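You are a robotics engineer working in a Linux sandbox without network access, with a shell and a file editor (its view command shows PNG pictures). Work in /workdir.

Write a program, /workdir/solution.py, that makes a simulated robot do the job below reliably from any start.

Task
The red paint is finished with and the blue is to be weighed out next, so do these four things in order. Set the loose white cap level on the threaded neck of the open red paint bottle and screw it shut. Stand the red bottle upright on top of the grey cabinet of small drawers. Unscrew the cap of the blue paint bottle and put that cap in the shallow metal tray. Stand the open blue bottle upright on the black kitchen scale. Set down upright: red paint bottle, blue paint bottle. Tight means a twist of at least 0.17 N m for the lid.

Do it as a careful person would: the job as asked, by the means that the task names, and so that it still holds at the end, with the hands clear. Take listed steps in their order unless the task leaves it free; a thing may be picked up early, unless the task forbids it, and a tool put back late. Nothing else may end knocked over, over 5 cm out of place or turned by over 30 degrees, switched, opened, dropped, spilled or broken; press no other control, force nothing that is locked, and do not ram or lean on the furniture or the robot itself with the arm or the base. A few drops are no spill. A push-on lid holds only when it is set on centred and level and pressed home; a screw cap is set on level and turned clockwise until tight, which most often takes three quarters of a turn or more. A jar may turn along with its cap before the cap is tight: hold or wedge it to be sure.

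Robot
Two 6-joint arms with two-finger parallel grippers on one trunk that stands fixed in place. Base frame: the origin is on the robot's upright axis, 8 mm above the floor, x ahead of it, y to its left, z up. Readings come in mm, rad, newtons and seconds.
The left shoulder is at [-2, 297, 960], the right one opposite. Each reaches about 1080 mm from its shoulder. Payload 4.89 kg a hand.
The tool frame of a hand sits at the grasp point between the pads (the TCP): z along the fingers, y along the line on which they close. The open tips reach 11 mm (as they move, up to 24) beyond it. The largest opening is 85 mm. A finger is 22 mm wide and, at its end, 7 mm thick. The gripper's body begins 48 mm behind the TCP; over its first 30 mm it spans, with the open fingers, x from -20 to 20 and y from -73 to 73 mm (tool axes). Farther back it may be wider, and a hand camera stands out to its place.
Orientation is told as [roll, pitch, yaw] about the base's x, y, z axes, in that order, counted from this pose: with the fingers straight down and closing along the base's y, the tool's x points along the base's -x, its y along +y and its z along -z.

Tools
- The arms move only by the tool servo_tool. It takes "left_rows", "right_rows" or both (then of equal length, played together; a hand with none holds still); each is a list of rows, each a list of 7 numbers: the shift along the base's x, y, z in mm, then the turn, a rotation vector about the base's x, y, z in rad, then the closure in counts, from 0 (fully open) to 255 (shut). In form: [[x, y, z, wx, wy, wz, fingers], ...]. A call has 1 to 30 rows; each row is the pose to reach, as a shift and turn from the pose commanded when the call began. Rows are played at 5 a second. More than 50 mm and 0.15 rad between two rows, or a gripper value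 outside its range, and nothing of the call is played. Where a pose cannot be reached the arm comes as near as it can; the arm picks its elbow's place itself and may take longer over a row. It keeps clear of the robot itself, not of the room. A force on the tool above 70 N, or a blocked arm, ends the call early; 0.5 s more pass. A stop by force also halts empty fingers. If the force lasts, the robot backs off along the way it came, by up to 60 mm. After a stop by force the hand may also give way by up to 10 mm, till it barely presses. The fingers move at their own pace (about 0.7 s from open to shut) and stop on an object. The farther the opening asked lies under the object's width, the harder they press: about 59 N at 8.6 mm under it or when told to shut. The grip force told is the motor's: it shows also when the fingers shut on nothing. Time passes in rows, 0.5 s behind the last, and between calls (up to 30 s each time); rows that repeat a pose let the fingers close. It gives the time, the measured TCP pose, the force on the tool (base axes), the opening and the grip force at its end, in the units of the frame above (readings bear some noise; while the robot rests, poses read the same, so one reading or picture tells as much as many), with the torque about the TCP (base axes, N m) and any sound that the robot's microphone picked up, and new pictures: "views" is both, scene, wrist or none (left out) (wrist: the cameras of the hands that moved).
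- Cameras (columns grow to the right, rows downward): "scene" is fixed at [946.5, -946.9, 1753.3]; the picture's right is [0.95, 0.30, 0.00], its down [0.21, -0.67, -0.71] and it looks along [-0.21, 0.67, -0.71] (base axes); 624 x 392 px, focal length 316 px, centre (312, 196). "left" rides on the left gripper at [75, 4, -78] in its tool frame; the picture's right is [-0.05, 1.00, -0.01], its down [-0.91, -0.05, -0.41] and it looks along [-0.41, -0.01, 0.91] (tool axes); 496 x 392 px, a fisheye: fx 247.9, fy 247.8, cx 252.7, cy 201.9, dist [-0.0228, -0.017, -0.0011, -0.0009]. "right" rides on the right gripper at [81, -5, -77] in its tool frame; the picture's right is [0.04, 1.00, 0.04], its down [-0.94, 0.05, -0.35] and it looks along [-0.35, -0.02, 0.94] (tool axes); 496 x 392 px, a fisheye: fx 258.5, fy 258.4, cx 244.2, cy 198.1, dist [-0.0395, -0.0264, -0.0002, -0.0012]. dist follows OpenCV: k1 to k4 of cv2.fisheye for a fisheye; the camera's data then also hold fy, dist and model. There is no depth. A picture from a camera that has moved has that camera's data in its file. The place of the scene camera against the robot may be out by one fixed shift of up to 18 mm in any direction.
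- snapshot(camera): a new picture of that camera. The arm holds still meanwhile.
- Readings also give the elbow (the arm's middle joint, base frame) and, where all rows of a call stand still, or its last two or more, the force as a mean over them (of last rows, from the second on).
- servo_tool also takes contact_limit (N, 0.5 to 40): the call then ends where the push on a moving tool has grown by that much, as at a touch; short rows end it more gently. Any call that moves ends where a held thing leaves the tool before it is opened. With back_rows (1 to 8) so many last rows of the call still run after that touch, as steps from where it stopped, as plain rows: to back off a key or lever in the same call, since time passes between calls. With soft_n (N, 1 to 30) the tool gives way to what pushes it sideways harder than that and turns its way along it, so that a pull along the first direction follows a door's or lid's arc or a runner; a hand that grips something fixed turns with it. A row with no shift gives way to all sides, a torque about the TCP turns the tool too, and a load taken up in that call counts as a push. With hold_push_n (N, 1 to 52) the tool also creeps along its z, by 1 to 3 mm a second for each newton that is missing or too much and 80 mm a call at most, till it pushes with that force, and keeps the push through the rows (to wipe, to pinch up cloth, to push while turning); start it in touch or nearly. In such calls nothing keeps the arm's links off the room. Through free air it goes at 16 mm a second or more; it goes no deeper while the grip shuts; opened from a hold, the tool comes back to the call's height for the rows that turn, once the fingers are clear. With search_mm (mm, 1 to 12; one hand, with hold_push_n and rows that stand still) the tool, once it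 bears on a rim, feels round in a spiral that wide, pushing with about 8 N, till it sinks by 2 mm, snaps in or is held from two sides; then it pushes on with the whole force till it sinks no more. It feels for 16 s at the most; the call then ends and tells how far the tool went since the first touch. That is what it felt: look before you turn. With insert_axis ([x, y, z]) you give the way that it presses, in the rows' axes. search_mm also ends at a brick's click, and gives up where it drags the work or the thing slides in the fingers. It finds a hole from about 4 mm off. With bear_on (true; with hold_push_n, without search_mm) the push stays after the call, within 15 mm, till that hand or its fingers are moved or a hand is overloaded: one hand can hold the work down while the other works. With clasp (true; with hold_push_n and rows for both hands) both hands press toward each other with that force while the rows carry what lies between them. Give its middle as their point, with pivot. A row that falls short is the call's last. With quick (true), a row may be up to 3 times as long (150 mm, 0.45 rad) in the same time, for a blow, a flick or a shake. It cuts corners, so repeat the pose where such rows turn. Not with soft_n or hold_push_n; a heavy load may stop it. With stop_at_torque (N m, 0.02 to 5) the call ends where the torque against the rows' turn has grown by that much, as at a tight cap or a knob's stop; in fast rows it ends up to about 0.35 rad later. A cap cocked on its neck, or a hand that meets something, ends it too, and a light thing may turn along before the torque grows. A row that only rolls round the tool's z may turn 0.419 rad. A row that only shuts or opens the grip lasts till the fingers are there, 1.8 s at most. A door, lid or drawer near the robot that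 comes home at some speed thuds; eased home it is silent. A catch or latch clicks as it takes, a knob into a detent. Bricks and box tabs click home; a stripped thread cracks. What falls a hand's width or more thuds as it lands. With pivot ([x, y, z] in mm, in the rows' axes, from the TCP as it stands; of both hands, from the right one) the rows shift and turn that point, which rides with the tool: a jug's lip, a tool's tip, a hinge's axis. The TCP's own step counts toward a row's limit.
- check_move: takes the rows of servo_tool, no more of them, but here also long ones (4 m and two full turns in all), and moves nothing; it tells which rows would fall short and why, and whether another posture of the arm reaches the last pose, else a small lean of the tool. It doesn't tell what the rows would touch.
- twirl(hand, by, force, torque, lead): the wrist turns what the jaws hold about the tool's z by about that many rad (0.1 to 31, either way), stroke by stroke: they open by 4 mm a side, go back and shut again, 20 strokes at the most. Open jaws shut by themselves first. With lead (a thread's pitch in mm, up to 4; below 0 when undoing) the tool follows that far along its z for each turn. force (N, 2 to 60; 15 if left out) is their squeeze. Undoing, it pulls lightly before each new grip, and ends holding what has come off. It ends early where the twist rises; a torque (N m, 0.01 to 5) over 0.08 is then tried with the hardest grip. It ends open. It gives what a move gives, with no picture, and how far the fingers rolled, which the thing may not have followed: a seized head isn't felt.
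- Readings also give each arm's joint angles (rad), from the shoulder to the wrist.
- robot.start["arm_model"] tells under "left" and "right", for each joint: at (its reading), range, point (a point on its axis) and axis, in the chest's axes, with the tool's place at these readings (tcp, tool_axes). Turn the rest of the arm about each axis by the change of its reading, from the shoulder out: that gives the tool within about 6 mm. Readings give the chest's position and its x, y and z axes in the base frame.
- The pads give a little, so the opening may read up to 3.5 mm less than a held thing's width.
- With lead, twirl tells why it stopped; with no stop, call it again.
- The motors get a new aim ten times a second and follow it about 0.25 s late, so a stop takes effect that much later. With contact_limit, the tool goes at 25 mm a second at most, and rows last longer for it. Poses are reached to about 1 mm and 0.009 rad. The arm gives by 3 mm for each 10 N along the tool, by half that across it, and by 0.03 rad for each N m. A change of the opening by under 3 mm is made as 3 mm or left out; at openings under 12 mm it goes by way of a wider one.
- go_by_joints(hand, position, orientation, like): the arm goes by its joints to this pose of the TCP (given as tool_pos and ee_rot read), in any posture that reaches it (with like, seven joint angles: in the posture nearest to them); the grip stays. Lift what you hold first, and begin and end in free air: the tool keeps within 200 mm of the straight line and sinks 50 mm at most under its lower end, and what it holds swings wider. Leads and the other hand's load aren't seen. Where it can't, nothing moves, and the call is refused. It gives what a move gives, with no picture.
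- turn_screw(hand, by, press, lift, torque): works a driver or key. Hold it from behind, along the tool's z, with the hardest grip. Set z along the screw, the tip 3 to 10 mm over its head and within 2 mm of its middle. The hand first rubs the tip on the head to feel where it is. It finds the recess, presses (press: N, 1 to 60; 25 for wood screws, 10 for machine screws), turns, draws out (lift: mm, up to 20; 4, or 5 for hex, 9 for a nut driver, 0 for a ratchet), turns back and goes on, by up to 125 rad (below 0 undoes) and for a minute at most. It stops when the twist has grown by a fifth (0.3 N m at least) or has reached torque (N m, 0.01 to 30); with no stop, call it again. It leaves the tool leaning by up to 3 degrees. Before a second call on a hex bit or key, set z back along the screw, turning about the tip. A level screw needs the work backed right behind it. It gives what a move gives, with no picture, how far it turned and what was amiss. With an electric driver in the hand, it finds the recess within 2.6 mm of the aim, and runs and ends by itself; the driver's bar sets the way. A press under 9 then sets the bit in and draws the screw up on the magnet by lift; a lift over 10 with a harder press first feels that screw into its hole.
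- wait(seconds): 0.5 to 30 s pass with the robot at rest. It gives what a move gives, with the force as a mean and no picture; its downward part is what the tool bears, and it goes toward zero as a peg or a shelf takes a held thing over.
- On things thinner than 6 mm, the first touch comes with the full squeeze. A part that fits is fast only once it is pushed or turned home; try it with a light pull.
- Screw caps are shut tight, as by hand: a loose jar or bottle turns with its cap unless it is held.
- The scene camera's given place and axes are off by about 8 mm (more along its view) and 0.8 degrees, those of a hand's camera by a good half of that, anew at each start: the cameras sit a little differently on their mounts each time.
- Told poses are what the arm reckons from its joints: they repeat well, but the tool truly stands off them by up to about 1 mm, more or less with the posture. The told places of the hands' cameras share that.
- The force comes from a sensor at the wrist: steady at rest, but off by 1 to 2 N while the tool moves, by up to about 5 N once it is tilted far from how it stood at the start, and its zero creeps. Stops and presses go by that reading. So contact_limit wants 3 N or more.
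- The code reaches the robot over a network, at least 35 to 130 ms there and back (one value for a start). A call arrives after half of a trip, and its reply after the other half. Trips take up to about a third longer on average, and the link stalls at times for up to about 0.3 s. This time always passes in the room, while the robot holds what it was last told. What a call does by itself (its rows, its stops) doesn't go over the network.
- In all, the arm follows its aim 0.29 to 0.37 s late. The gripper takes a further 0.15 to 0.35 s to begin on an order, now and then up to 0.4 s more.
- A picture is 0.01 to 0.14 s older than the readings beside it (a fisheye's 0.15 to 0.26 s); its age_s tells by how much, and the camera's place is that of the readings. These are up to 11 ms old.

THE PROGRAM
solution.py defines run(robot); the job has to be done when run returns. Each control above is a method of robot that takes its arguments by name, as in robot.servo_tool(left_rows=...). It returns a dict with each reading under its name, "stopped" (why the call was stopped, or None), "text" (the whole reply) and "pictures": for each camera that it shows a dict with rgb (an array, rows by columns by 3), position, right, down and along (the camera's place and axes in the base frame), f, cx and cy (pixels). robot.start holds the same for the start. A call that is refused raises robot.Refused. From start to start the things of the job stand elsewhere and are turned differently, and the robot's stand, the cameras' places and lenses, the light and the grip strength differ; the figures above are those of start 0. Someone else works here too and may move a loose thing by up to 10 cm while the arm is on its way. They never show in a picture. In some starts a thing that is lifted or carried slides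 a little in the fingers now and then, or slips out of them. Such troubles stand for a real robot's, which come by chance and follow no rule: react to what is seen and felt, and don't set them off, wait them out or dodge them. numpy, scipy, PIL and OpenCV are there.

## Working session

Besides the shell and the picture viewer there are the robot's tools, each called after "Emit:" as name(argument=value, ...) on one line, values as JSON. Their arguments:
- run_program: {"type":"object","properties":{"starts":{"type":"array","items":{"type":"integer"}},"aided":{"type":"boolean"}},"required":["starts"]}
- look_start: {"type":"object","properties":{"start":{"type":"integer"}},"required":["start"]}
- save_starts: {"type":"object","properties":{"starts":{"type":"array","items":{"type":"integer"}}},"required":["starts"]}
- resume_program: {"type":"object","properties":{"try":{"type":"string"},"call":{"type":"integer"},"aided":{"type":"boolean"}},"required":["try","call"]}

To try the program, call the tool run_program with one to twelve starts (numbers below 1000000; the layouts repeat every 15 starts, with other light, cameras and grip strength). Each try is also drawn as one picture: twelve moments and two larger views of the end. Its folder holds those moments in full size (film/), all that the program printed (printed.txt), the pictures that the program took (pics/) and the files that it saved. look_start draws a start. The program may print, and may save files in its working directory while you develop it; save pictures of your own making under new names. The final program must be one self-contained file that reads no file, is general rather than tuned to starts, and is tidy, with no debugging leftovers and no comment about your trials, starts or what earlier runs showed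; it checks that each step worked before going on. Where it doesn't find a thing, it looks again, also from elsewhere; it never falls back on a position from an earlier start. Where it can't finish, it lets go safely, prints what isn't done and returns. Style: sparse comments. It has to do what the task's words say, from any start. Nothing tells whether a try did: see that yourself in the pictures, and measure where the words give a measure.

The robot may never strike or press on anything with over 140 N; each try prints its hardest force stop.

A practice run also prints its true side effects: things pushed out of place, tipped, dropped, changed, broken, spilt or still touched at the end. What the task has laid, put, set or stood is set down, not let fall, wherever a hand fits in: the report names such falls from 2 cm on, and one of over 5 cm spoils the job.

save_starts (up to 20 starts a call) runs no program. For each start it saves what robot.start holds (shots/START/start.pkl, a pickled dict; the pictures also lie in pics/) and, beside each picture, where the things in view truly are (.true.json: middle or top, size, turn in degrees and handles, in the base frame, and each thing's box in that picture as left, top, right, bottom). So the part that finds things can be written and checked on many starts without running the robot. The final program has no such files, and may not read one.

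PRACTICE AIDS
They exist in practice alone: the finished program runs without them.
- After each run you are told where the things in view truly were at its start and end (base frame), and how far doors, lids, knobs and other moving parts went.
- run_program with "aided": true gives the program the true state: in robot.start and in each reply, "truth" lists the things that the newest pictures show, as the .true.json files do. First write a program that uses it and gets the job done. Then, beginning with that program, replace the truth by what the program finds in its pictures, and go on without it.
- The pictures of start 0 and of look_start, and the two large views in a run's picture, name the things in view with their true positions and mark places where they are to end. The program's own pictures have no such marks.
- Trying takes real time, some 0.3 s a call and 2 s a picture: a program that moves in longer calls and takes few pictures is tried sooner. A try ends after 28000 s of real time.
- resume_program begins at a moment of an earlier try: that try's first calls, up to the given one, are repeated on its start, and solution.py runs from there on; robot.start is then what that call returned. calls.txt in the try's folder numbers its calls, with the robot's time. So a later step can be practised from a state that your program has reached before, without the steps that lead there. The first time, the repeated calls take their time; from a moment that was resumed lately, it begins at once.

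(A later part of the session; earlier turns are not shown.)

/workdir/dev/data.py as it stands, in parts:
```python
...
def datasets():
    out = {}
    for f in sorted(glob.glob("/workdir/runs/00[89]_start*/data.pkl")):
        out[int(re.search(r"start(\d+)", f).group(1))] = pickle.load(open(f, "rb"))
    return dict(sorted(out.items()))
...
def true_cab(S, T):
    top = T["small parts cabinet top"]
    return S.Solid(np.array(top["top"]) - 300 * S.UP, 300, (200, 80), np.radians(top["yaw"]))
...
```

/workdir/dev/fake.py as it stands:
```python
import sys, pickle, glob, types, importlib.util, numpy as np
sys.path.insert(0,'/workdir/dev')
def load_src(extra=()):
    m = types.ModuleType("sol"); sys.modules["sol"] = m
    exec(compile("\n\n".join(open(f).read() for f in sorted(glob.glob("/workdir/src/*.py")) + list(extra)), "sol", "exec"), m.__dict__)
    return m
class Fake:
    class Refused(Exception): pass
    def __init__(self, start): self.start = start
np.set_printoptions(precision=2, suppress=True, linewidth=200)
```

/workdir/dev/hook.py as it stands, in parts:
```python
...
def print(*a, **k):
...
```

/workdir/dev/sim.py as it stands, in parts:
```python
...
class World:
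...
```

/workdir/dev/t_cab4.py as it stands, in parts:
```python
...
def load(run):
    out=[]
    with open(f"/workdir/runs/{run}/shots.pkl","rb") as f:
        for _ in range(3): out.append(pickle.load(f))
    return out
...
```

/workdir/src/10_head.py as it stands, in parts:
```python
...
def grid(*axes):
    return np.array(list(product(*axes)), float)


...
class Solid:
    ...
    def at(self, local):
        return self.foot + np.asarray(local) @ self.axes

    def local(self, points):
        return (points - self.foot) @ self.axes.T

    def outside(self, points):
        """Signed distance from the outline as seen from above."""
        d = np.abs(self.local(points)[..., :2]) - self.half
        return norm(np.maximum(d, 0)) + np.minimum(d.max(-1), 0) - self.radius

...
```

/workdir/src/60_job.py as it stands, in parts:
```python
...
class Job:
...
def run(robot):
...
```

Emit:
run_program(starts=[52,59,60,61,62,63,64,65,66,67], aided=true)

```text
start 52: the program ran to its end; ended at 504 s after 164 calls; force stops 0; side effects: none; picture: runs/030_start52/film.png
truly, at the start (base frame, mm): red paint bottle middle [468.0, -276.0, 853.0], turned -176.0 degrees; small parts cabinet top top [668.0, -400.0, 1104.0], turned -88.0 degrees; blue paint bottle middle [501.0, -359.0, 853.0], turned 138.0 degrees; scrap tray middle [482.0, -1073.0, 815.0], turned -131.0 degrees; kitchen scale pan top [489.0, -717.0, 822.0], turned 9.0 degrees; model brick middle [617.0, -363.0, 1038.0], turned 100.0 degrees; top second small parts cabinet drawer middle [661.0, -352.0, 1051.0], slid to 0.0 (shut 0.0, open 125.0); top third small parts cabinet drawer middle [664.0, -449.0, 1051.0], slid to 0.0 (shut 0.0, open 125.0); top left small parts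 cabinet drawer middle [658.0, -255.0, 1051.0], slid to 0.0 (shut 0.0, open 125.0); top right small parts cabinet drawer middle [667.0, -546.0, 1051.0], slid to 0.0 (shut 0.0, open 125.0); model brick middle [624.0, -479.0, 965.0], turned 45.0 degrees; lid middle [501.0, -359.0, 897.0], turned 138.0 degrees; second second small parts cabinet drawer middle [661.0, -352.0, 978.0], slid to 0.0 (shut 0.0, open 125.0); second third small parts cabinet drawer middle [664.0, -449.0, 978.0], slid to 0.0 (shut 0.0, open 125.0); second left small parts cabinet drawer middle [658.0, -255.0, 978.0], slid to -0.0 (shut 0.0, open 125.0); second right small parts cabinet drawer middle [667.0, -546.0, 978.0], slid to 0.0 (shut 0.0, open 125.0)
truly, at the end (base frame, mm): red paint bottle middle [658.0, -401.0, 1153.0], turned 168.0 degrees; small parts cabinet top top [668.0, -400.0, 1104.0], turned -88.0 degrees; blue paint bottle middle [489.0, -716.0, 871.0], turned 111.0 degrees; scrap tray middle [481.0, -1073.0, 815.0], turned -132.0 degrees; kitchen scale pan top [489.0, -717.0, 822.0], turned 9.0 degrees; top right small parts cabinet drawer middle [667.0, -546.0, 1051.0], slid to 0.0 (shut 0.0, open 125.0); second right small parts cabinet drawer middle [667.0, -546.0, 978.0], slid to 0.0 (shut 0.0, open 125.0); top third small parts cabinet drawer middle [664.0, -449.0, 1051.0], slid to 0.0 (shut 0.0, open 125.0); model brick middle [624.0, -479.0, 965.0], turned 45.0 degrees; lid middle [658.0, -401.0, 1197.0], turned 48.0 degrees; second third small parts cabinet drawer middle [664.0, -449.0, 978.0], slid to 0.0 (shut 0.0, open 125.0); third right small parts cabinet drawer middle [667.0, -546.0, 905.0], slid to 0.0 (shut 0.0, open 125.0); model brick middle [617.0,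 -363.0, 1038.0], turned 100.0 degrees; lid middle [735.0, -711.0, 897.0], turned -107.0 degrees; top second small parts cabinet drawer middle [661.0, -352.0, 1051.0], slid to 0.0 (shut 0.0, open 125.0); third third small parts cabinet drawer middle [664.0, -449.0, 905.0], slid to 0.0 (shut 0.0, open 125.0)
truly, parts that move: top second small parts cabinet drawer slides from 0 (shut) to 125 (open) mm: 0 at the start, 0 to 0 on the way, 0 at the end; top third small parts cabinet drawer slides from 0 (shut) to 125 (open) mm: 0 at the start, 0 to 0 on the way, 0 at the end; top left small parts cabinet drawer slides from 0 (shut) to 125 (open) mm: 0 at the start, 0 to 0 on the way, 0 at the end; top right small parts cabinet drawer slides from 0 (shut) to 125 (open) mm: 0 at the start, 0 to 0 on the way, 0 at the end; second second small parts cabinet drawer slides from 0 (shut) to 125 (open) mm: 0 at the start, 0 to 0 on the way, 0 at the end; second third small parts cabinet drawer slides from 0 (shut) to 125 (open) mm: 0 at the start, 0 to 0 on the way, 0 at the end; second left small parts cabinet drawer slides from 0 (shut) to 125 (open) mm: -0 at the start, -0 to -0 on the way, -0 at the end; second right small parts cabinet drawer slides from 0 (shut) to 125 (open) mm: 0 at the start, 0 to 0 on the way, 0 at the end
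Done.

start 59: the program ran to its end; ended at 446 s after 146 calls; force stops 0; side effects: none; picture: runs/030_start59/film.png
truly, at the start (base frame, mm): red paint bottle middle [638.0, -231.0, 850.0], turned -94.0 degrees; small parts cabinet top top [720.0, 39.0, 1101.0], turned -51.0 degrees; blue paint bottle middle [684.0, -102.0, 850.0], turned 46.0 degrees; scrap tray middle [1036.0, -586.0, 812.0], turned 18.0 degrees; kitchen scale pan top [766.0, -335.0, 819.0], turned 22.0 degrees; top left small parts cabinet drawer middle [624.0, 148.0, 1049.0], slid to 0.0 (shut 0.0, open 125.0); model brick middle [657.0, 37.0, 1036.0], turned 137.0 degrees; top second small parts cabinet drawer middle [685.0, 73.0, 1049.0], slid to 0.0 (shut 0.0, open 125.0); model brick middle [679.0, 67.0, 1036.0], turned 162.0 degrees; second left small parts cabinet drawer middle [624.0, 148.0, 976.0], slid to -0.0 (shut 0.0, open 125.0)
truly, at the end (base frame, mm): red paint bottle middle [712.0, 31.0, 1150.0], turned -64.0 degrees; small parts cabinet top top [720.0, 39.0, 1101.0], turned -51.0 degrees; blue paint bottle middle [765.0, -334.0, 868.0], turned 31.0 degrees; scrap tray middle [1032.0, -589.0, 812.0], turned 18.0 degrees; kitchen scale pan top [766.0, -335.0, 819.0], turned 22.0 degrees; kitchen scale tare button middle [856.0, -411.0, 820.0], slid to -0.0 (shut 0.0, open 2.0); kitchen scale middle [772.0, -352.0, 810.0], turned 22.0 degrees; top right small parts cabinet drawer middle [809.0, -77.0, 1049.0], slid to 0.0 (shut 0.0, open 125.0); top left small parts cabinet drawer middle [624.0, 148.0, 1049.0], slid to 0.0 (shut 0.0, open 125.0); second right small parts cabinet drawer middle [809.0, -77.0, 976.0], slid to 0.0 (shut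 0.0, open 125.0); lid middle [1013.0, -241.0, 895.0], turned -75.0 degrees; second left small parts cabinet drawer middle [624.0, 148.0, 976.0], slid to -0.0 (shut 0.0, open 125.0); lid middle [1060.0, -287.0, 895.0], turned -61.0 degrees; lid middle [972.0, -170.0, 895.0], turned -49.0 degrees; third right small parts cabinet drawer middle [809.0, -77.0, 903.0], slid to 0.0 (shut 0.0, open 125.0); top third small parts cabinet drawer middle [747.0, -2.0, 1049.0], slid to 0.0 (shut 0.0, open 125.0)
truly, parts that move: top left small parts cabinet drawer slides from 0 (shut) to 125 (open) mm: 0 at the start, 0 to 0 on the way, 0 at the end; top second small parts cabinet drawer slides from 0 (shut) to 125 (open) mm: 0 at the start, 0 to 0 on the way, 0 at the end; second left small parts cabinet drawer slides from 0 (shut) to 125 (open) mm: -0 at the start, -0 to -0 on the way, -0 at the end; second second small parts cabinet drawer slides from 0 (shut) to 125 (open) mm: 0 at the start, 0 to 0 on the way, 0 at the end; third left small parts cabinet drawer slides from 0 (shut) to 125 (open) mm: 0 at the start, 0 to 0 on the way, 0 at the end; top third small parts cabinet drawer slides from 0 (shut) to 125 (open) mm: 0 at the start, 0 to 0 on the way, 0 at the end; bottom left small parts cabinet drawer slides from 0 (shut) to 125 (open) mm: 0 at the start, 0 to 0 on the way, 0 at the end; third second small parts cabinet drawer slides from 0 (shut) to 125 (open) mm: 0 at the start, 0 to 0 on the way, 0 at the end
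Done.

start 60: the program ran to its end; ended at 509 s after 162 calls; force stops 0; side effects: none; picture: runs/030_start60/film.png
truly, at the start (base frame, mm): red paint bottle middle [566.0, 84.0, 841.0], turned -4.0 degrees; small parts cabinet top top [756.0, 82.0, 1092.0], turned -45.0 degrees; blue paint bottle middle [616.0, -92.0, 841.0], turned -23.0 degrees; scrap tray middle [1093.0, -483.0, 803.0], turned -165.0 degrees; kitchen scale pan top [883.0, -303.0, 810.0], turned 38.0 degrees; top left small parts cabinet drawer middle [650.0, 181.0, 1040.0], slid to 0.0 (shut 0.0, open 125.0); model brick middle [689.0, 114.0, 1027.0], turned -169.0 degrees; second left small parts cabinet drawer middle [650.0, 181.0, 967.0], slid to -0.0 (shut 0.0, open 125.0); top second small parts cabinet drawer middle [718.0, 113.0, 1040.0], slid to 0.0 (shut 0.0, open 125.0); model brick middle [708.0, 68.0, 1027.0], turned 159.0 degrees; lid middle [616.0, -92.0, 886.0], turned -23.0 degrees
truly, at the end (base frame, mm): red paint bottle middle [753.0, 75.0, 1142.0], turned 2.0 degrees; small parts cabinet top top [756.0, 82.0, 1092.0], turned -45.0 degrees; blue paint bottle middle [883.0, -299.0, 860.0], turned -68.0 degrees; scrap tray middle [1091.0, -486.0, 803.0], turned -163.0 degrees; kitchen scale pan top [883.0, -303.0, 810.0], turned 38.0 degrees; top right small parts cabinet drawer middle [856.0, -24.0, 1040.0], slid to 0.0 (shut 0.0, open 125.0); second right small parts cabinet drawer middle [856.0, -24.0, 967.0], slid to 0.0 (shut 0.0, open 125.0); top third small parts cabinet drawer middle [787.0, 44.0, 1040.0], slid to 0.0 (shut 0.0, open 125.0); lid middle [753.0, 75.0, 1186.0], turned 139.0 degrees; third right small parts cabinet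 drawer middle [856.0, -24.0, 894.0], slid to 0.0 (shut 0.0, open 125.0); second third small parts cabinet drawer middle [787.0, 44.0, 967.0], slid to 0.0 (shut 0.0, open 125.0); kitchen scale middle [894.0, -317.0, 801.0], turned 38.0 degrees; model brick middle [708.0, 68.0, 1027.0], turned 159.0 degrees; lid middle [1035.0, -144.0, 886.0], turned 0.0 degrees; lid middle [1075.0, -198.0, 886.0], turned -38.0 degrees; top left small parts cabinet drawer middle [650.0, 181.0, 1040.0], slid to 0.0 (shut 0.0, open 125.0)
truly, parts that move: top left small parts cabinet drawer slides from 0 (shut) to 125 (open) mm: 0 at the start, 0 to 0 on the way, 0 at the end; second left small parts cabinet drawer slides from 0 (shut) to 125 (open) mm: -0 at the start, -0 to -0 on the way, -0 at the end; top second small parts cabinet drawer slides from 0 (shut) to 125 (open) mm: 0 at the start, 0 to 0 on the way, 0 at the end; third left small parts cabinet drawer slides from 0 (shut) to 125 (open) mm: 0 at the start, 0 to 0 on the way, 0 at the end; second second small parts cabinet drawer slides from 0 (shut) to 125 (open) mm: 0 at the start, 0 to 0 on the way, 0 at the end; bottom left small parts cabinet drawer slides from 0 (shut) to 125 (open) mm: 0 at the start, 0 to 0 on the way, 0 at the end; third second small parts cabinet drawer slides from 0 (shut) to 125 (open) mm: 0 at the start, 0 to 0 on the way, 0 at the end; top third small parts cabinet drawer slides from 0 (shut) to 125 (open) mm: 0 at the start, 0 to 0 on the way, 0 at the end
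Done.

start 61: the program ran to its end; ended at 496 s after 165 calls; force stops 0; side effects: none; picture: runs/030_start61/film.png
truly, at the start (base frame, mm): red paint bottle middle [597.0, -38.0, 850.0], turned -108.0 degrees; small parts cabinet top top [738.0, 84.0, 1101.0], turned -44.0 degrees; blue paint bottle middle [998.0, -240.0, 850.0], turned -113.0 degrees; scrap tray middle [1122.0, -471.0, 812.0], turned -122.0 degrees; kitchen scale pan top [927.0, -346.0, 819.0], turned 36.0 degrees; top left small parts cabinet drawer middle [629.0, 181.0, 1049.0], slid to 0.0 (shut 0.0, open 125.0); model brick middle [676.0, 75.0, 1036.0], turned 144.0 degrees; top second small parts cabinet drawer middle [700.0, 114.0, 1049.0], slid to 0.0 (shut 0.0, open 125.0)
truly, at the end (base frame, mm): red paint bottle middle [734.0, 77.0, 1150.0], turned -92.0 degrees; small parts cabinet top top [738.0, 84.0, 1101.0], turned -44.0 degrees; blue paint bottle middle [925.0, -347.0, 868.0], turned -99.0 degrees; scrap tray middle [1122.0, -471.0, 812.0], turned -122.0 degrees; kitchen scale pan top [927.0, -346.0, 819.0], turned 36.0 degrees; lid middle [1057.0, -187.0, 895.0], turned -25.0 degrees; lid middle [1115.0, -234.0, 895.0], turned -63.0 degrees; kitchen scale middle [938.0, -360.0, 810.0], turned 36.0 degrees; kitchen scale tare button middle [1033.0, -397.0, 820.0], slid to -0.0 (shut 0.0, open 2.0); top right small parts cabinet drawer middle [840.0, -20.0, 1049.0], slid to 0.0 (shut 0.0, open 125.0); lid middle [1178.0, -295.0, 895.0], turned -15.0 degrees; violet paint bottle middle [1057.0, -187.0, 850.0], turned -25.0 degrees; sand paint bottle middle [1115.0, -234.0, 850.0], turned -63.0 degrees; top left small parts cabinet drawer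 middle [629.0, 181.0, 1049.0], slid to 0.0 (shut 0.0, open 125.0); second right small parts cabinet drawer middle [840.0, -20.0, 976.0], slid to 0.0 (shut 0.0, open 125.0); orange paint bottle middle [1178.0, -295.0, 850.0], turned -15.0 degrees
truly, parts that move: top left small parts cabinet drawer slides from 0 (shut) to 125 (open) mm: 0 at the start, 0 to 0 on the way, 0 at the end; top second small parts cabinet drawer slides from 0 (shut) to 125 (open) mm: 0 at the start, 0 to 0 on the way, 0 at the end; second left small parts cabinet drawer slides from 0 (shut) to 125 (open) mm: -0 at the start, -0 to -0 on the way, -0 at the end; second second small parts cabinet drawer slides from 0 (shut) to 125 (open) mm: 0 at the start, 0 to 0 on the way, 0 at the end; third left small parts cabinet drawer slides from 0 (shut) to 125 (open) mm: 0 at the start, 0 to 0 on the way, 0 at the end; bottom left small parts cabinet drawer slides from 0 (shut) to 125 (open) mm: 0 at the start, 0 to 0 on the way, 0 at the end; third second small parts cabinet drawer slides from 0 (shut) to 125 (open) mm: 0 at the start, 0 to 0 on the way, 0 at the end; top third small parts cabinet drawer slides from 0 (shut) to 125 (open) mm: 0 at the start, 0 to 0 on the way, 0 at the end
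Done.

start 62: the program ran to its end; ended at 529 s after 159 calls; force stops 0; side effects: none; picture: runs/030_start62/film.png
truly, at the start (base frame, mm): red paint bottle middle [403.0, -474.0, 855.0], turned 40.0 degrees; small parts cabinet top top [637.0, -396.0, 1106.0], turned -85.0 degrees; blue paint bottle middle [517.0, -383.0, 855.0], turned -140.0 degrees; scrap tray middle [548.0, -990.0, 817.0], turned -162.0 degrees; kitchen scale pan top [498.0, -718.0, 824.0], turned -14.0 degrees; top left small parts cabinet drawer middle [618.0, -252.0, 1053.0], slid to 0.0 (shut 0.0, open 125.0); model brick middle [584.0, -362.0, 1040.0], turned 103.0 degrees; second left small parts cabinet drawer middle [618.0, -252.0, 980.0], slid to -0.0 (shut 0.0, open 125.0); top second small parts cabinet drawer middle [627.0, -348.0, 1053.0], slid to 0.0 (shut 0.0, open 125.0)
truly, at the end (base frame, mm): red paint bottle middle [626.0, -400.0, 1155.0], turned 56.0 degrees; small parts cabinet top top [637.0, -396.0, 1106.0], turned -85.0 degrees; blue paint bottle middle [497.0, -715.0, 873.0], turned 131.0 degrees; scrap tray middle [548.0, -991.0, 817.0], turned -163.0 degrees; kitchen scale pan top [498.0, -718.0, 824.0], turned -14.0 degrees; top right small parts cabinet drawer middle [646.0, -542.0, 1053.0], slid to 0.0 (shut 0.0, open 125.0); second right small parts cabinet drawer middle [646.0, -542.0, 980.0], slid to 0.0 (shut 0.0, open 125.0); top third small parts cabinet drawer middle [637.0, -445.0, 1053.0], slid to 0.0 (shut 0.0, open 125.0); lid middle [626.0, -400.0, 1199.0], turned 98.0 degrees; model brick middle [592.0, -478.0, 967.0], turned 106.0 degrees; second third small parts cabinet drawer middle [637.0, -445.0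, 980.0], slid to 0.0 (shut 0.0, open 125.0); third right small parts cabinet drawer middle [646.0, -542.0, 907.0], slid to 0.0 (shut 0.0, open 125.0); model brick middle [584.0, -362.0, 1040.0], turned 103.0 degrees; top second small parts cabinet drawer middle [627.0, -348.0, 1053.0], slid to 0.0 (shut 0.0, open 125.0); third third small parts cabinet drawer middle [637.0, -445.0, 907.0], slid to 0.0 (shut 0.0, open 125.0); lid middle [722.0, -713.0, 899.0], turned -7.0 degrees
truly, parts that move: top left small parts cabinet drawer slides from 0 (shut) to 125 (open) mm: 0 at the start, 0 to 0 on the way, 0 at the end; second left small parts cabinet drawer slides from 0 (shut) to 125 (open) mm: -0 at the start, -0 to -0 on the way, -0 at the end; top second small parts cabinet drawer slides from 0 (shut) to 125 (open) mm: 0 at the start, 0 to 0 on the way, 0 at the end; top third small parts cabinet drawer slides from 0 (shut) to 125 (open) mm: 0 at the start, 0 to 0 on the way, 0 at the end; second second small parts cabinet drawer slides from 0 (shut) to 125 (open) mm: 0 at the start, 0 to 0 on the way, 0 at the end; second third small parts cabinet drawer slides from 0 (shut) to 125 (open) mm: 0 at the start, 0 to 0 on the way, 0 at the end; top right small parts cabinet drawer slides from 0 (shut) to 125 (open) mm: 0 at the start, 0 to 0 on the way, 0 at the end; third second small parts cabinet drawer slides from 0 (shut) to 125 (open) mm: 0 at the start, 0 to 0 on the way, 0 at the end
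Done.

start 63: the program ran to its end; ended at 467 s after 149 calls; force stops 0; side effects: none; picture: runs/030_start63/film.png
truly, at the start (base frame, mm): red paint bottle middle [706.0, -243.0, 843.0], turned 35.0 degrees; small parts cabinet top top [777.0, 77.0, 1094.0], turned -46.0 degrees; blue paint bottle middle [701.0, -29.0, 843.0], turned 100.0 degrees; scrap tray middle [1028.0, -526.0, 805.0], turned 174.0 degrees; kitchen scale pan top [871.0, -344.0, 812.0], turned 51.0 degrees; top left small parts cabinet drawer middle [673.0, 179.0, 1041.0], slid to 0.0 (shut 0.0, open 125.0); model brick middle [727.0, 58.0, 1028.0], turned 137.0 degrees; second left small parts cabinet drawer middle [673.0, 179.0, 968.0], slid to -0.0 (shut 0.0, open 125.0); top second small parts cabinet drawer middle [740.0, 109.0, 1041.0], slid to 0.0 (shut 0.0, open 125.0)
truly, at the end (base frame, mm): red paint bottle middle [773.0, 71.0, 1143.0], turned 63.0 degrees; small parts cabinet top top [777.0, 77.0, 1094.0], turned -46.0 degrees; blue paint bottle middle [873.0, -344.0, 861.0], turned 85.0 degrees; scrap tray middle [1025.0, -528.0, 805.0], turned 174.0 degrees; kitchen scale pan top [871.0, -344.0, 812.0], turned 51.0 degrees; kitchen scale middle [884.0, -356.0, 803.0], turned 51.0 degrees; kitchen scale tare button middle [986.0, -367.0, 813.0], slid to -0.0 (shut 0.0, open 2.0); top right small parts cabinet drawer middle [874.0, -31.0, 1041.0], slid to 0.0 (shut 0.0, open 125.0); top left small parts cabinet drawer middle [673.0, 179.0, 1041.0], slid to 0.0 (shut 0.0, open 125.0); foam offcut middle [991.0, -534.0, 803.0], turned -89.0 degrees; second right small parts cabinet drawer middle [874.0, -31.0, 968.0], slid to 0.0 (shut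 0.0, open 125.0); lid middle [1060.0, -177.0, 887.0], turned -11.0 degrees; foam offcut middle [1027.0, -514.0, 803.0], turned -139.0 degrees; second left small parts cabinet drawer middle [673.0, 179.0, 968.0], slid to -0.0 (shut 0.0, open 125.0); lid middle [1117.0, -235.0, 887.0], turned -72.0 degrees; lid middle [1037.0, -535.0, 806.0], turned 72.0 degrees
truly, parts that move: top left small parts cabinet drawer slides from 0 (shut) to 125 (open) mm: 0 at the start, 0 to 0 on the way, 0 at the end; second left small parts cabinet drawer slides from 0 (shut) to 125 (open) mm: -0 at the start, -0 to -0 on the way, -0 at the end; top second small parts cabinet drawer slides from 0 (shut) to 125 (open) mm: 0 at the start, 0 to 0 on the way, 0 at the end; top third small parts cabinet drawer slides from 0 (shut) to 125 (open) mm: 0 at the start, 0 to 0 on the way, 0 at the end; second second small parts cabinet drawer slides from 0 (shut) to 125 (open) mm: 0 at the start, 0 to 0 on the way, 0 at the end; second third small parts cabinet drawer slides from 0 (shut) to 125 (open) mm: 0 at the start, 0 to 0 on the way, 0 at the end; top right small parts cabinet drawer slides from 0 (shut) to 125 (open) mm: 0 at the start, 0 to 0 on the way, 0 at the end; third second small parts cabinet drawer slides from 0 (shut) to 125 (open) mm: 0 at the start, 0 to 0 on the way, 0 at the end
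Done.

start 64: the program ran to its end; ended at 461 s after 149 calls; force stops 0; side effects: none; picture: runs/030_start64/film.png
truly, at the start (base frame, mm): red paint bottle middle [651.0, -259.0, 846.0], turned 7.0 degrees; small parts cabinet top top [761.0, -9.0, 1097.0], turned -50.0 degrees; blue paint bottle middle [745.0, -294.0, 846.0], turned -69.0 degrees; scrap tray middle [1002.0, -655.0, 808.0], turned 39.0 degrees; kitchen scale pan top [844.0, -416.0, 815.0], turned 36.0 degrees; top left small parts cabinet drawer middle [665.0, 100.0, 1045.0], slid to 0.0 (shut 0.0, open 125.0); model brick middle [683.0, 12.0, 1032.0], turned 170.0 degrees; top second small parts cabinet drawer middle [726.0, 26.0, 1045.0], slid to 0.0 (shut 0.0, open 125.0); second left small parts cabinet drawer middle [665.0, 100.0, 972.0], slid to -0.0 (shut 0.0, open 125.0)
truly, at the end (base frame, mm): red paint bottle middle [757.0, -17.0, 1146.0], turned 37.0 degrees; small parts cabinet top top [761.0, -9.0, 1097.0], turned -50.0 degrees; blue paint bottle middle [846.0, -418.0, 864.0], turned -85.0 degrees; scrap tray middle [999.0, -659.0, 808.0], turned 39.0 degrees; kitchen scale pan top [844.0, -416.0, 815.0], turned 36.0 degrees; kitchen scale middle [854.0, -431.0, 806.0], turned 36.0 degrees; top right small parts cabinet drawer middle [850.0, -124.0, 1045.0], slid to 0.0 (shut 0.0, open 125.0); kitchen scale tare button middle [949.0, -468.0, 816.0], slid to -0.0 (shut 0.0, open 2.0); second right small parts cabinet drawer middle [850.0, -124.0, 972.0], slid to 0.0 (shut 0.0, open 125.0); lid middle [1016.0, -266.0, 891.0], turned -72.0 degrees; lid middle [1058.0, -319.0, 891.0], turned -2.0 degrees; lid middle [1105.0, -368.0, 891.0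], turned -53.0 degrees; top third small parts cabinet drawer middle [788.0, -49.0, 1045.0], slid to 0.0 (shut 0.0, open 125.0); third right small parts cabinet drawer middle [850.0, -124.0, 899.0], slid to 0.0 (shut 0.0, open 125.0); foam offcut middle [967.0, -671.0, 807.0], turned 36.0 degrees; lid middle [1008.0, -638.0, 809.0], turned -82.0 degrees
truly, parts that move: top left small parts cabinet drawer slides from 0 (shut) to 125 (open) mm: 0 at the start, 0 to 0 on the way, 0 at the end; top second small parts cabinet drawer slides from 0 (shut) to 125 (open) mm: 0 at the start, 0 to 0 on the way, 0 at the end; second left small parts cabinet drawer slides from 0 (shut) to 125 (open) mm: -0 at the start, -0 to -0 on the way, -0 at the end; third left small parts cabinet drawer slides from 0 (shut) to 125 (open) mm: 0 at the start, 0 to 0 on the way, 0 at the end; top third small parts cabinet drawer slides from 0 (shut) to 125 (open) mm: 0 at the start, 0 to 0 on the way, 0 at the end; second second small parts cabinet drawer slides from 0 (shut) to 125 (open) mm: 0 at the start, 0 to 0 on the way, 0 at the end; second third small parts cabinet drawer slides from 0 (shut) to 125 (open) mm: 0 at the start, 0 to 0 on the way, 0 at the end; top right small parts cabinet drawer slides from 0 (shut) to 125 (open) mm: 0 at the start, 0 to 0 on the way, 0 at the end
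Done.

start 65: the program ran to its end; ended at 525 s after 164 calls; force stops 0; side effects: none; picture: runs/030_start65/film.png
truly, at the start (base frame, mm): red paint bottle middle [527.0, -699.0, 855.0], turned 46.0 degrees; small parts cabinet top top [641.0, -420.0, 1106.0], turned -88.0 degrees; blue paint bottle middle [406.0, -598.0, 855.0], turned 92.0 degrees; scrap tray middle [469.0, -1117.0, 817.0], turned 73.0 degrees; kitchen scale pan top [422.0, -900.0, 824.0], turned 19.0 degrees; model brick middle [591.0, -383.0, 1040.0], turned 100.0 degrees; top second small parts cabinet drawer middle [635.0, -371.0, 1053.0], slid to 0.0 (shut 0.0, open 125.0); top third small parts cabinet drawer middle [638.0, -468.0, 1053.0], slid to 0.0 (shut 0.0, open 125.0); top left small parts cabinet drawer middle [631.0, -274.0, 1053.0], slid to 0.0 (shut 0.0, open 125.0); top right small parts cabinet drawer middle [642.0, -565.0, 1053.0], slid to 0.0 (shut 0.0, open 125.0); second second small parts cabinet drawer middle [635.0, -371.0, 980.0], slid to 0.0 (shut 0.0, open 125.0); second third small parts cabinet drawer middle [638.0, -468.0, 980.0], slid to 0.0 (shut 0.0, open 125.0); second left small parts cabinet drawer middle [631.0, -274.0, 980.0], slid to -0.0 (shut 0.0, open 125.0)
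truly, at the end (base frame, mm): red paint bottle middle [632.0, -424.0, 1155.0], turned 73.0 degrees; small parts cabinet top top [641.0, -420.0, 1106.0], turned -88.0 degrees; blue paint bottle middle [419.0, -901.0, 873.0], turned 64.0 degrees; scrap tray middle [469.0, -1117.0, 817.0], turned 73.0 degrees; kitchen scale pan top [422.0, -900.0, 824.0], turned 19.0 degrees; kitchen scale middle [427.0, -917.0, 815.0], turned 19.0 degrees; kitchen scale tare button middle [507.0, -981.0, 825.0], slid to -0.0 (shut 0.0, open 2.0); foam offcut middle [470.0, -1082.0, 815.0], turned 170.0 degrees; lid middle [467.0, -1104.0, 818.0], turned -56.0 degrees; foam offcut middle [483.0, -1122.0, 815.0], turned 120.0 degrees; foam offcut middle [449.0, -1144.0, 815.0], turned 70.0 degrees; lid middle [680.0, -937.0, 899.0], turned -120.0 degrees; lid middle [690.0, -1018.0, 899.0], turned -72.0 degrees; lid middle [697.0, -871.0, 899.0], turned -56.0 degrees
truly, parts that move: top second small parts cabinet drawer slides from 0 (shut) to 125 (open) mm: 0 at the start, 0 to 0 on the way, 0 at the end; top third small parts cabinet drawer slides from 0 (shut) to 125 (open) mm: 0 at the start, 0 to 0 on the way, 0 at the end; top left small parts cabinet drawer slides from 0 (shut) to 125 (open) mm: 0 at the start, 0 to 0 on the way, 0 at the end; top right small parts cabinet drawer slides from 0 (shut) to 125 (open) mm: 0 at the start, 0 to 0 on the way, 0 at the end; second second small parts cabinet drawer slides from 0 (shut) to 125 (open) mm: 0 at the start, 0 to 0 on the way, 0 at the end; second third small parts cabinet drawer slides from 0 (shut) to 125 (open) mm: 0 at the start, 0 to 0 on the way, 0 at the end; second left small parts cabinet drawer slides from 0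 (shut) to 125 (open) mm: -0 at the start, -0 to -0 on the way, -0 at the end; third second small parts cabinet drawer slides from 0 (shut) to 125 (open) mm: 0 at the start, 0 to 0 on the way, 0 at the end
Done.

start 66: the program ran to its end; ended at 485 s after 152 calls; force stops 0; side effects: none; picture: runs/030_start66/film.png
truly, at the start (base frame, mm): red paint bottle middle [679.0, -131.0, 842.0], turned -111.0 degrees; small parts cabinet top top [712.0, 145.0, 1093.0], turned -44.0 degrees; blue paint bottle middle [597.0, -113.0, 842.0], turned -140.0 degrees; scrap tray middle [1061.0, -503.0, 804.0], turned -140.0 degrees; kitchen scale pan top [867.0, -297.0, 811.0], turned 38.0 degrees; top left small parts cabinet drawer middle [603.0, 242.0, 1041.0], slid to 0.0 (shut 0.0, open 125.0); model brick middle [658.0, 131.0, 1028.0], turned 144.0 degrees; top second small parts cabinet drawer middle [673.0, 175.0, 1041.0], slid to 0.0 (shut 0.0, open 125.0); model brick middle [667.0, 169.0, 1028.0], turned 169.0 degrees; second left small parts cabinet drawer middle [603.0, 242.0, 968.0], slid to -0.0 (shut 0.0, open 125.0)
truly, at the end (base frame, mm): red paint bottle middle [710.0, 140.0, 1142.0], turned -81.0 degrees; small parts cabinet top top [712.0, 145.0, 1093.0], turned -44.0 degrees; blue paint bottle middle [866.0, -294.0, 860.0], turned 175.0 degrees; scrap tray middle [1061.0, -503.0, 804.0], turned -140.0 degrees; kitchen scale pan top [867.0, -297.0, 811.0], turned 38.0 degrees; top right small parts cabinet drawer middle [813.0, 41.0, 1041.0], slid to 0.0 (shut 0.0, open 125.0); top left small parts cabinet drawer middle [603.0, 242.0, 1041.0], slid to 0.0 (shut 0.0, open 125.0); second right small parts cabinet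 drawer middle [813.0, 41.0, 968.0], slid to 0.0 (shut 0.0, open 125.0); second left small parts cabinet drawer middle [603.0, 242.0, 968.0], slid to -0.0 (shut 0.0, open 125.0); kitchen scale middle [878.0, -311.0, 802.0], turned 38.0 degrees; top third small parts cabinet drawer middle [743.0, 108.0, 1041.0], slid to 0.0 (shut 0.0, open 125.0); lid middle [1048.0, -126.0, 887.0], turned -2.0 degrees; third right small parts cabinet drawer middle [813.0, 41.0, 895.0], slid to 0.0 (shut 0.0, open 125.0); lid middle [710.0, 140.0, 1187.0], turned 99.0 degrees; third left small parts cabinet drawer middle [603.0, 242.0, 895.0], slid to 0.0 (shut 0.0, open 125.0); second third small parts cabinet drawer middle [743.0, 108.0, 968.0], slid to 0.0 (shut 0.0, open 125.0)
truly, parts that move: top left small parts cabinet drawer slides from 0 (shut) to 125 (open) mm: 0 at the start, 0 to 0 on the way, 0 at the end; top second small parts cabinet drawer slides from 0 (shut) to 125 (open) mm: 0 at the start, 0 to 0 on the way, 0 at the end; second left small parts cabinet drawer slides from 0 (shut) to 125 (open) mm: -0 at the start, -0 to -0 on the way, -0 at the end; second second small parts cabinet drawer slides from 0 (shut) to 125 (open) mm: 0 at the start, 0 to 0 on the way, 0 at the end; top third small parts cabinet drawer slides from 0 (shut) to 125 (open) mm: 0 at the start, 0 to 0 on the way, 0 at the end; third left small parts cabinet drawer slides from 0 (shut) to 125 (open) mm: 0 at the start, 0 to 0 on the way, 0 at the end; bottom left small parts cabinet drawer slides from 0 (shut) to 125 (open) mm: 0 at the start, 0 to 0 on the way, 0 at the end; third second small parts cabinet drawer slides from 0 (shut) to 125 (open) mm: 0 at the start, 0 to 0 on the way,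 0 at the end
Done.

start 67: the program ran to its end; ended at 494 s after 162 calls; force stops 0; side effects: none; picture: runs/030_start67/film.png
truly, at the start (base frame, mm): red paint bottle middle [468.0, -276.0, 853.0], turned -176.0 degrees; small parts cabinet top top [668.0, -400.0, 1104.0], turned -88.0 degrees; blue paint bottle middle [501.0, -359.0, 853.0], turned 138.0 degrees; scrap tray middle [482.0, -1073.0, 815.0], turned -131.0 degrees; kitchen scale pan top [489.0, -717.0, 822.0], turned 9.0 degrees; model brick middle [617.0, -363.0, 1038.0], turned 100.0 degrees; top third small parts cabinet drawer middle [664.0, -449.0, 1051.0], slid to 0.0 (shut 0.0, open 125.0); top second small parts cabinet drawer middle [661.0, -352.0, 1051.0], slid to 0.0 (shut 0.0, open 125.0); top right small parts cabinet drawer middle [667.0, -546.0, 1051.0], slid to 0.0 (shut 0.0, open 125.0); top left small parts cabinet drawer middle [658.0, -255.0, 1051.0], slid to 0.0 (shut 0.0, open 125.0); model brick middle [624.0, -479.0, 965.0], turned 45.0 degrees; lid middle [501.0, -359.0, 897.0], turned 138.0 degrees; second third small parts cabinet drawer middle [664.0, -449.0, 978.0], slid to 0.0 (shut 0.0, open 125.0)
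truly, at the end (base frame, mm): red paint bottle middle [659.0, -402.0, 1153.0], turned 167.0 degrees; blue paint bottle middle [489.0, -716.0, 871.0], turned 109.0 degrees; scrap tray middle [482.0, -1073.0, 815.0], turned -131.0 degrees; kitchen scale pan top [489.0, -717.0, 822.0], turned 9.0 degrees; top right small parts cabinet drawer middle [667.0, -546.0, 1051.0], slid to 0.0 (shut 0.0, open 125.0); second right small parts cabinet drawer middle [667.0, -546.0, 978.0], slid to 0.0 (shut 0.0, open 125.0); top third small parts cabinet drawer middle [664.0, -449.0, 1051.0], slid to 0.0 (shut 0.0, open 125.0); model brick middle [624.0, -479.0, 965.0], turned 45.0 degrees; lid middle [659.0, -402.0, 1197.0], turned 47.0 degrees; second third small parts cabinet drawer middle [664.0, -449.0, 978.0], slid to 0.0 (shut 0.0, open 125.0); third right small parts cabinet drawer middle [667.0, -546.0, 905.0], slid to 0.0 (shut 0.0, open 125.0); model brick middle [617.0, -363.0, 1038.0], turned 100.0 degrees; top second small parts cabinet drawer middle [661.0, -352.0, 1051.0], slid to 0.0 (shut 0.0, open 125.0); third third small parts cabinet drawer middle [664.0, -449.0, 905.0], slid to 0.0 (shut 0.0, open 125.0); lid middle [735.0, -711.0, 897.0], turned -107.0 degrees; kitchen scale middle [492.0, -734.0, 813.0], turned 9.0 degrees
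truly, parts that move: top third small parts cabinet drawer slides from 0 (shut) to 125 (open) mm: 0 at the start, 0 to 0 on the way, 0 at the end; top second small parts cabinet drawer slides from 0 (shut) to 125 (open) mm: 0 at the start, 0 to 0 on the way, 0 at the end; top right small parts cabinet drawer slides from 0 (shut) to 125 (open) mm: 0 at the start, 0 to 0 on the way, 0 at the end; top left small parts cabinet drawer slides from 0 (shut) to 125 (open) mm: 0 at the start, 0 to 0 on the way, 0 at the end; second third small parts cabinet drawer slides from 0 (shut) to 125 (open) mm: 0 at the start, 0 to 0 on the way, 0 at the end; second second small parts cabinet drawer slides from 0 (shut) to 125 (open) mm: 0 at the start, 0 to 0 on the way, 0 at the end; second left small parts cabinet drawer slides from 0 (shut) to 125 (open) mm: -0 at the start, -0 to -0 on the way, -0 at the end; third second small parts cabinet drawer slides from 0 (shut) to 125 (open) mm: 0 at the start, 0 to 0 on the way, 0 at the end
Done.
```

```bash
cd /workdir; cd dev; sed -n 120,200p sim.py; cat sim_patch.py; cat > t_lay.py <<'E'
from data import *
import json, collections
S=load_src()
sizes=collections.defaultdict(set)
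for f in glob.glob("/workdir/shots/*/pics/*.true.json"):
    T=json.load(open(f)); T=T if isinstance(T,list) else T.get("things",T)
    for t in T:
        if "size" in t and "drawer" not in t["name"] and "brick" not in t["name"]: sizes[t["name"]].add(tuple(t["size"]))
for k,v in sizes.items(): print(k,sorted(v)[:6],len(v))
for n,d in datasets().items():
    T=d["truth"]; cab=true_cab(S,T)
    L=lambda k: cab.local(np.array(T[k]["centre"]))[:2].round().astype(int)
    print(n,"robot",cab.local(np.zeros(3))[:2].round().astype(int),round(np.degrees(cab.yaw)),"red",L("red paint bottle"),"blue",L("blue paint bottle"),"cap",L("lid0"),"scale",L("kitchen scale"),round(T["kitchen scale"]["yaw"]-np.degrees(cab.yaw)),"tray",L("scrap tray"))
E
python3 t_lay.py | tr -s ' '
```

```text
    global W
    n,seed=a; W=World(n,seed); out=io.StringIO(); t=time.time()
    with contextlib.redirect_stdout(out):
        try: S.run(W)
        except Exception: print("CRASH",traceback.format_exc()[-600:])
    lines=[l for l in out.getvalue().split("\n") if ": " in l or "LIMIT" in l or "JUMP" in l or "CRASH" in l or "Error" in l or "line" in l]
    c=np.array(W.carry or [(0,0,0)])
    return f"{n} seed {seed} {W.moved or ''} rows {W.rows} carry {c[:,0].sum():.0f} out {c[:,2].max():.0f} cpu {time.time()-t:.0f} "+" | ".join(dict.fromkeys(l[:110] for l in lines))[:420], not lines
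if __name__=="__main__":
    from multiprocessing import Pool
    ns=list(D) if sys.argv[1]=="all" else [int(x) for x in sys.argv[1].split(",")]
    seeds=[int(x) for x in sys.argv[2].split(",")]
    with Pool(2) as p: res=p.map(one,[(n,s and s+1000*n) for s in seeds for n in ns],1)
    for r,ok in res:
        if not ok or len(sys.argv)>3: print(r)
    print(sum(ok for _,ok in res),"of",len(res),"clean")
red paint bottle [(36.0, 36.0, 98.0)] 1
small parts cabinet top [(388.0, 148.0)] 1
blue paint bottle [(36.0, 36.0, 98.0)] 1
scrap tray [(120.0, 85.0, 22.0)] 1
kitchen scale pan [(146.0, 140.0)] 1
lid [(24.0, 24.0, 16.0)] 1
0 robot [-477 -593] -45 red [-136 -133] blue [ 24 -222] cap [ -82 -246] scale [ 380 -185] 83 tray [ 638 -161]
1 robot [-473 -573] -44 red [ -17 -186] blue [412 -52] cap [ -70 -255] scale [ 452 -180] 80 tray [ 662 -132]
2 robot [-450 -600] -85 red [ 57 -240] blue [ -23 -118] cap [ -76 -250] scale [ 325 -173] 71 tray [ 584 -140]
3 robot [-484 -612] -46 red [ 181 -273] blue [ 23 -128] cap [ -70 -261] scale [ 386 -224] 97 tray [ 608 -238]
4 robot [-496 -577] -50 red [ 121 -245] blue [ 208 -195] cap [ -72 -255] scale [ 383 -200] 86 tray [ 650 -231]
5 robot [-442 -626] -88 red [ 275 -124] blue [ 170 -241] cap [ -94 -256] scale [ 490 -231] 107 tray [ 691 -196]
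6 robot [-411 -599] -44 red [ 168 -221] blue [ 96 -265] cap [ -82 -252] scale [ 436 -213] 82 tray [ 701 -224]
7 robot [-423 -654] -88 red [-131 -196] blue [ -47 -165] cap [ -78 -265] scale [ 328 -188] 97 tray [ 666 -209]
8 robot [-432 -574] -51 red [ 144 -294] blue [ 85 -154] cap [ -80 -271] scale [ 375 -217] 105 tray [ 634 -142]
9 robot [-497 -624] -48 red [ 234 -162] blue [ 26 -195] cap [ -74 -250] scale [ 428 -212] 101 tray [ 659 -140]
10 robot [-437 -627] -86 red [-180 -162] blue [ -12 -211] cap [ -70 -264] scale [ 297 -181] 89 tray [567 -97]
11 robot [-401 -628] -49 red [ 169 -164] blue [ 232 -206] cap [ -82 -270] scale [ 432 -221] 78 tray [612 -86]
13 robot [-458 -649] -90 red [ 82 -119] blue [ -84 -185] cap [ -90 -264] scale [ 292 -225] 76 tray [ 628 -141]
14 robot [-423 -584] -51 red [ 158 -234] blue [ 87 -117] cap [ -83 -269] scale [ 337 -206] 73 tray [ 685 -148]
```

```bash
cd /workdir/dev && cat > sim_patch.py <<'E'
if os.environ.get("RAND"):
    _wi=World.__init__
    def _rand(self,n,seed):
        _wi(self,n,0); rng=self.rng=np.random.default_rng(seed); cab=self.cab
        R=dict(scale=((290,495),(-235,-170)),tray=((560,705),(-240,-85)),cap=((-95,-68),(-272,-245)),red=((-200,430),(-298,-45)),blue=((-200,430),(-298,-45)))
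        old={k:self.th.pop(k) for k in R}
        for k,(u,v) in R.items():
            s=old[k]
            for _ in range(3000):
                s.foot=cab.at([rng.uniform(*u),rng.uniform(*v),0])
                if k=="scale": s.yaw=cab.yaw+np.radians(rng.uniform(70,110))
                if k=="tray": s.yaw=rng.uniform(0,7)
                pts=s.foot[None] if s.radius else s.at(S.grid(np.linspace(-1,1,7)*s.half[0],np.linspace(-1,1,7)*s.half[1],[0]))
                if self.counter.outside(pts).max()<-s.radius-(-8 if k=="tray" else 5) and all(o.outside(pts).min()>s.radius+(32 if s.radius and o.radius else 15) for o in [*self.th.values(),cab]): break
            self.th[k]=s
        self.moved=" ".join(f"{k[0]}{cab.local(self.th[k].foot)[:2].round().astype(int)}" for k in ("red","blue","tray"))
    World.__init__=_rand
E
export OMP_NUM_THREADS=1; time RAND=1 timeout 570 python3 sim.py all 1,2,3 2>&1 | cut -c1-330 | tail -30
```

```text
6 seed 6001 r[ 114 -123] b[243 -64] t[ 654 -108] rows 5795 carry 131 out -83 cpu 69 uncap_blue: the right hand has no clear way | Not done: putting the blue bottle's cap in the tray; standing the blue bottle on the scale
9 seed 9003 r[  38 -283] b[  48 -184] t[631 -87] rows 1402 carry 153 out -49 cpu 25 uncap_blue: the tray is out of reach | Not done: putting the blue bottle's cap in the tray; standing the blue bottle on the scale
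40 of 42 clean
real	7m48.022s
user	15m1.757s
sys	0m14.652s
```

```bash
cd /workdir/dev && sed -n 104,160p ../src/40_find.py; cat > dbg8.py <<'E'
import sys, traceback; import sim; from sim import *
n,seed=int(sys.argv[1]),int(sys.argv[2])
sim.W=W=World(n,seed)
def attempt(self,step):
    try: step(); return True
    except S.Trouble as t:
        print(step.__name__,t,[f.name for f in traceback.extract_tb(t.__traceback__)])
        pickle.dump(dict(solids={k:(type(s).__name__,vars(s)) for k,s in self.solids.items()},reply=self.rig.reply,arms={k:{a:b for a,b in vars(v).items() if a!="rig"} for k,v in self.rig.arms.items()},carried=self.rig.carried,scraps=self.scraps),open(f"/tmp/st{seed}.pkl","wb")); return False
S.Job.attempt=attempt
S.run(W)
E
export OMP_NUM_THREADS=1; RAND=1 python3 dbg8.py 6 6001 & RAND=1 python3 dbg8.py 9 9003; wait
```

```text
def rectangle(half, height):
    """The straight parts of an outline with rounded corners."""
    w, d = half
    return ([[(u, 8 - d, height), (u, d - 8, height)] for u in (-w, w)]
            + [[(8 - w, v, height), (w - 8, v, height)] for v in (-d, d)])


def find_rectangle(views, feet, half, height):
    """The best place for a flat thing, and its score."""
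    lines = rectangle(half, height)
    yaws = np.arange(0, np.pi, 0.2)
    places = np.c_[np.repeat(feet, len(yaws), 0), np.tile(yaws, len(feet))]
    rough, fine = outline_score(views, lines, 3), outline_score(views, lines, 1.2)
    guesses = peaks(places, scored(rough, places), 6, 15)
    return max((climb(fine, place, (4, 4, 0, 0.06), 3) for place in guesses), key=lambda fit: fit[1])


def find_scale(views, feet):
    """The scale, turned so that its display is at -y, or None."""
    place, score = find_rectangle(views, feet, SCALE, SCALE_HEIGHT)
    outline = outline_score(views, rectangle(DISPLAY, SCALE_HEIGHT), 1.0)
    scales = [Solid(place[:3], SCALE_HEIGHT, SCALE, place[3] + turn) for turn in (0, np.pi)]
    displays = [climb(outline, np.r_[scale.at(DISPLAY_AT), scale.yaw], (2, 2, 0, 0), 2)[1] for scale in scales]
    return scales[np.argmax(displays)] if score > 0.3 and max(displays) > 0.4 else None


def find_tray(views, feet):
    place, score = find_rectangle(views, feet, TRAY, TRAY_HEIGHT)
    return Solid(place[:3], TRAY_HEIGHT, TRAY, place[3], margin=3, hollow=True) if score > 0.25 else None


def drift(view, solid):
    """How far a flat thing has been moved; zero unless its outline shows clearly better elsewhere."""
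    score = outline_score([view], rectangle(solid.half, solid.height), 1.2)
    _, here = climb(score, np.r_[solid.foot, solid.yaw], (2.5, 2.5, 0, 0.02), 3)
    reach = np.arange(-108, 109, 6)
    place, best = find_rectangle([view], solid.at(grid(reach, reach, [0])), solid.half, solid.height)
    return (place[:3] - solid.foot) * (best > here + 0.08)


def tray_floor(tray, step, border):
    return tray.at(grid(*[np.arange(border - half, half - border + 1, step) for half in TRAY], [3]))


def find_scraps(views, tray):
    """The middles of the pale lumps that lie in the tray."""
    spots, contrasts = tray_floor(tray, 2, 14) + 5 * UP, []
    for view in views:
        inner, outer = (view.read(view.shade, spots + 3 * UP + radius * level(HEADINGS)[:, None]).mean(-1) for radius in (4, 13))
        contrasts.append(np.percentile(inner - outer, 20, axis=0))
    scores = seen_mean(contrasts)
    clear = scores > max(0.05, 0.25 * scores.max())
    spots, scores = spots[clear], scores[clear]
    return np.reshape([np.average(spots, 0, scores * (norm(spots - peak) < 9)) for peak in peaks(spots, scores, 6, 15)], (-1, 3))
uncap_blue the tray is out of reach ['attempt', 'uncap_blue', 'lay_in_tray', 'tray_poses']
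Not done: putting the blue bottle's cap in the tray; standing the blue bottle on the scale
uncap_blue the right hand has no clear way ['attempt', 'uncap_blue', 'cap_in_tray', 'view_tray', 'locate', 'search', 'look_at', 'travel']
Not done: putting the blue bottle's cap in the tray; standing the blue bottle on the scale
```

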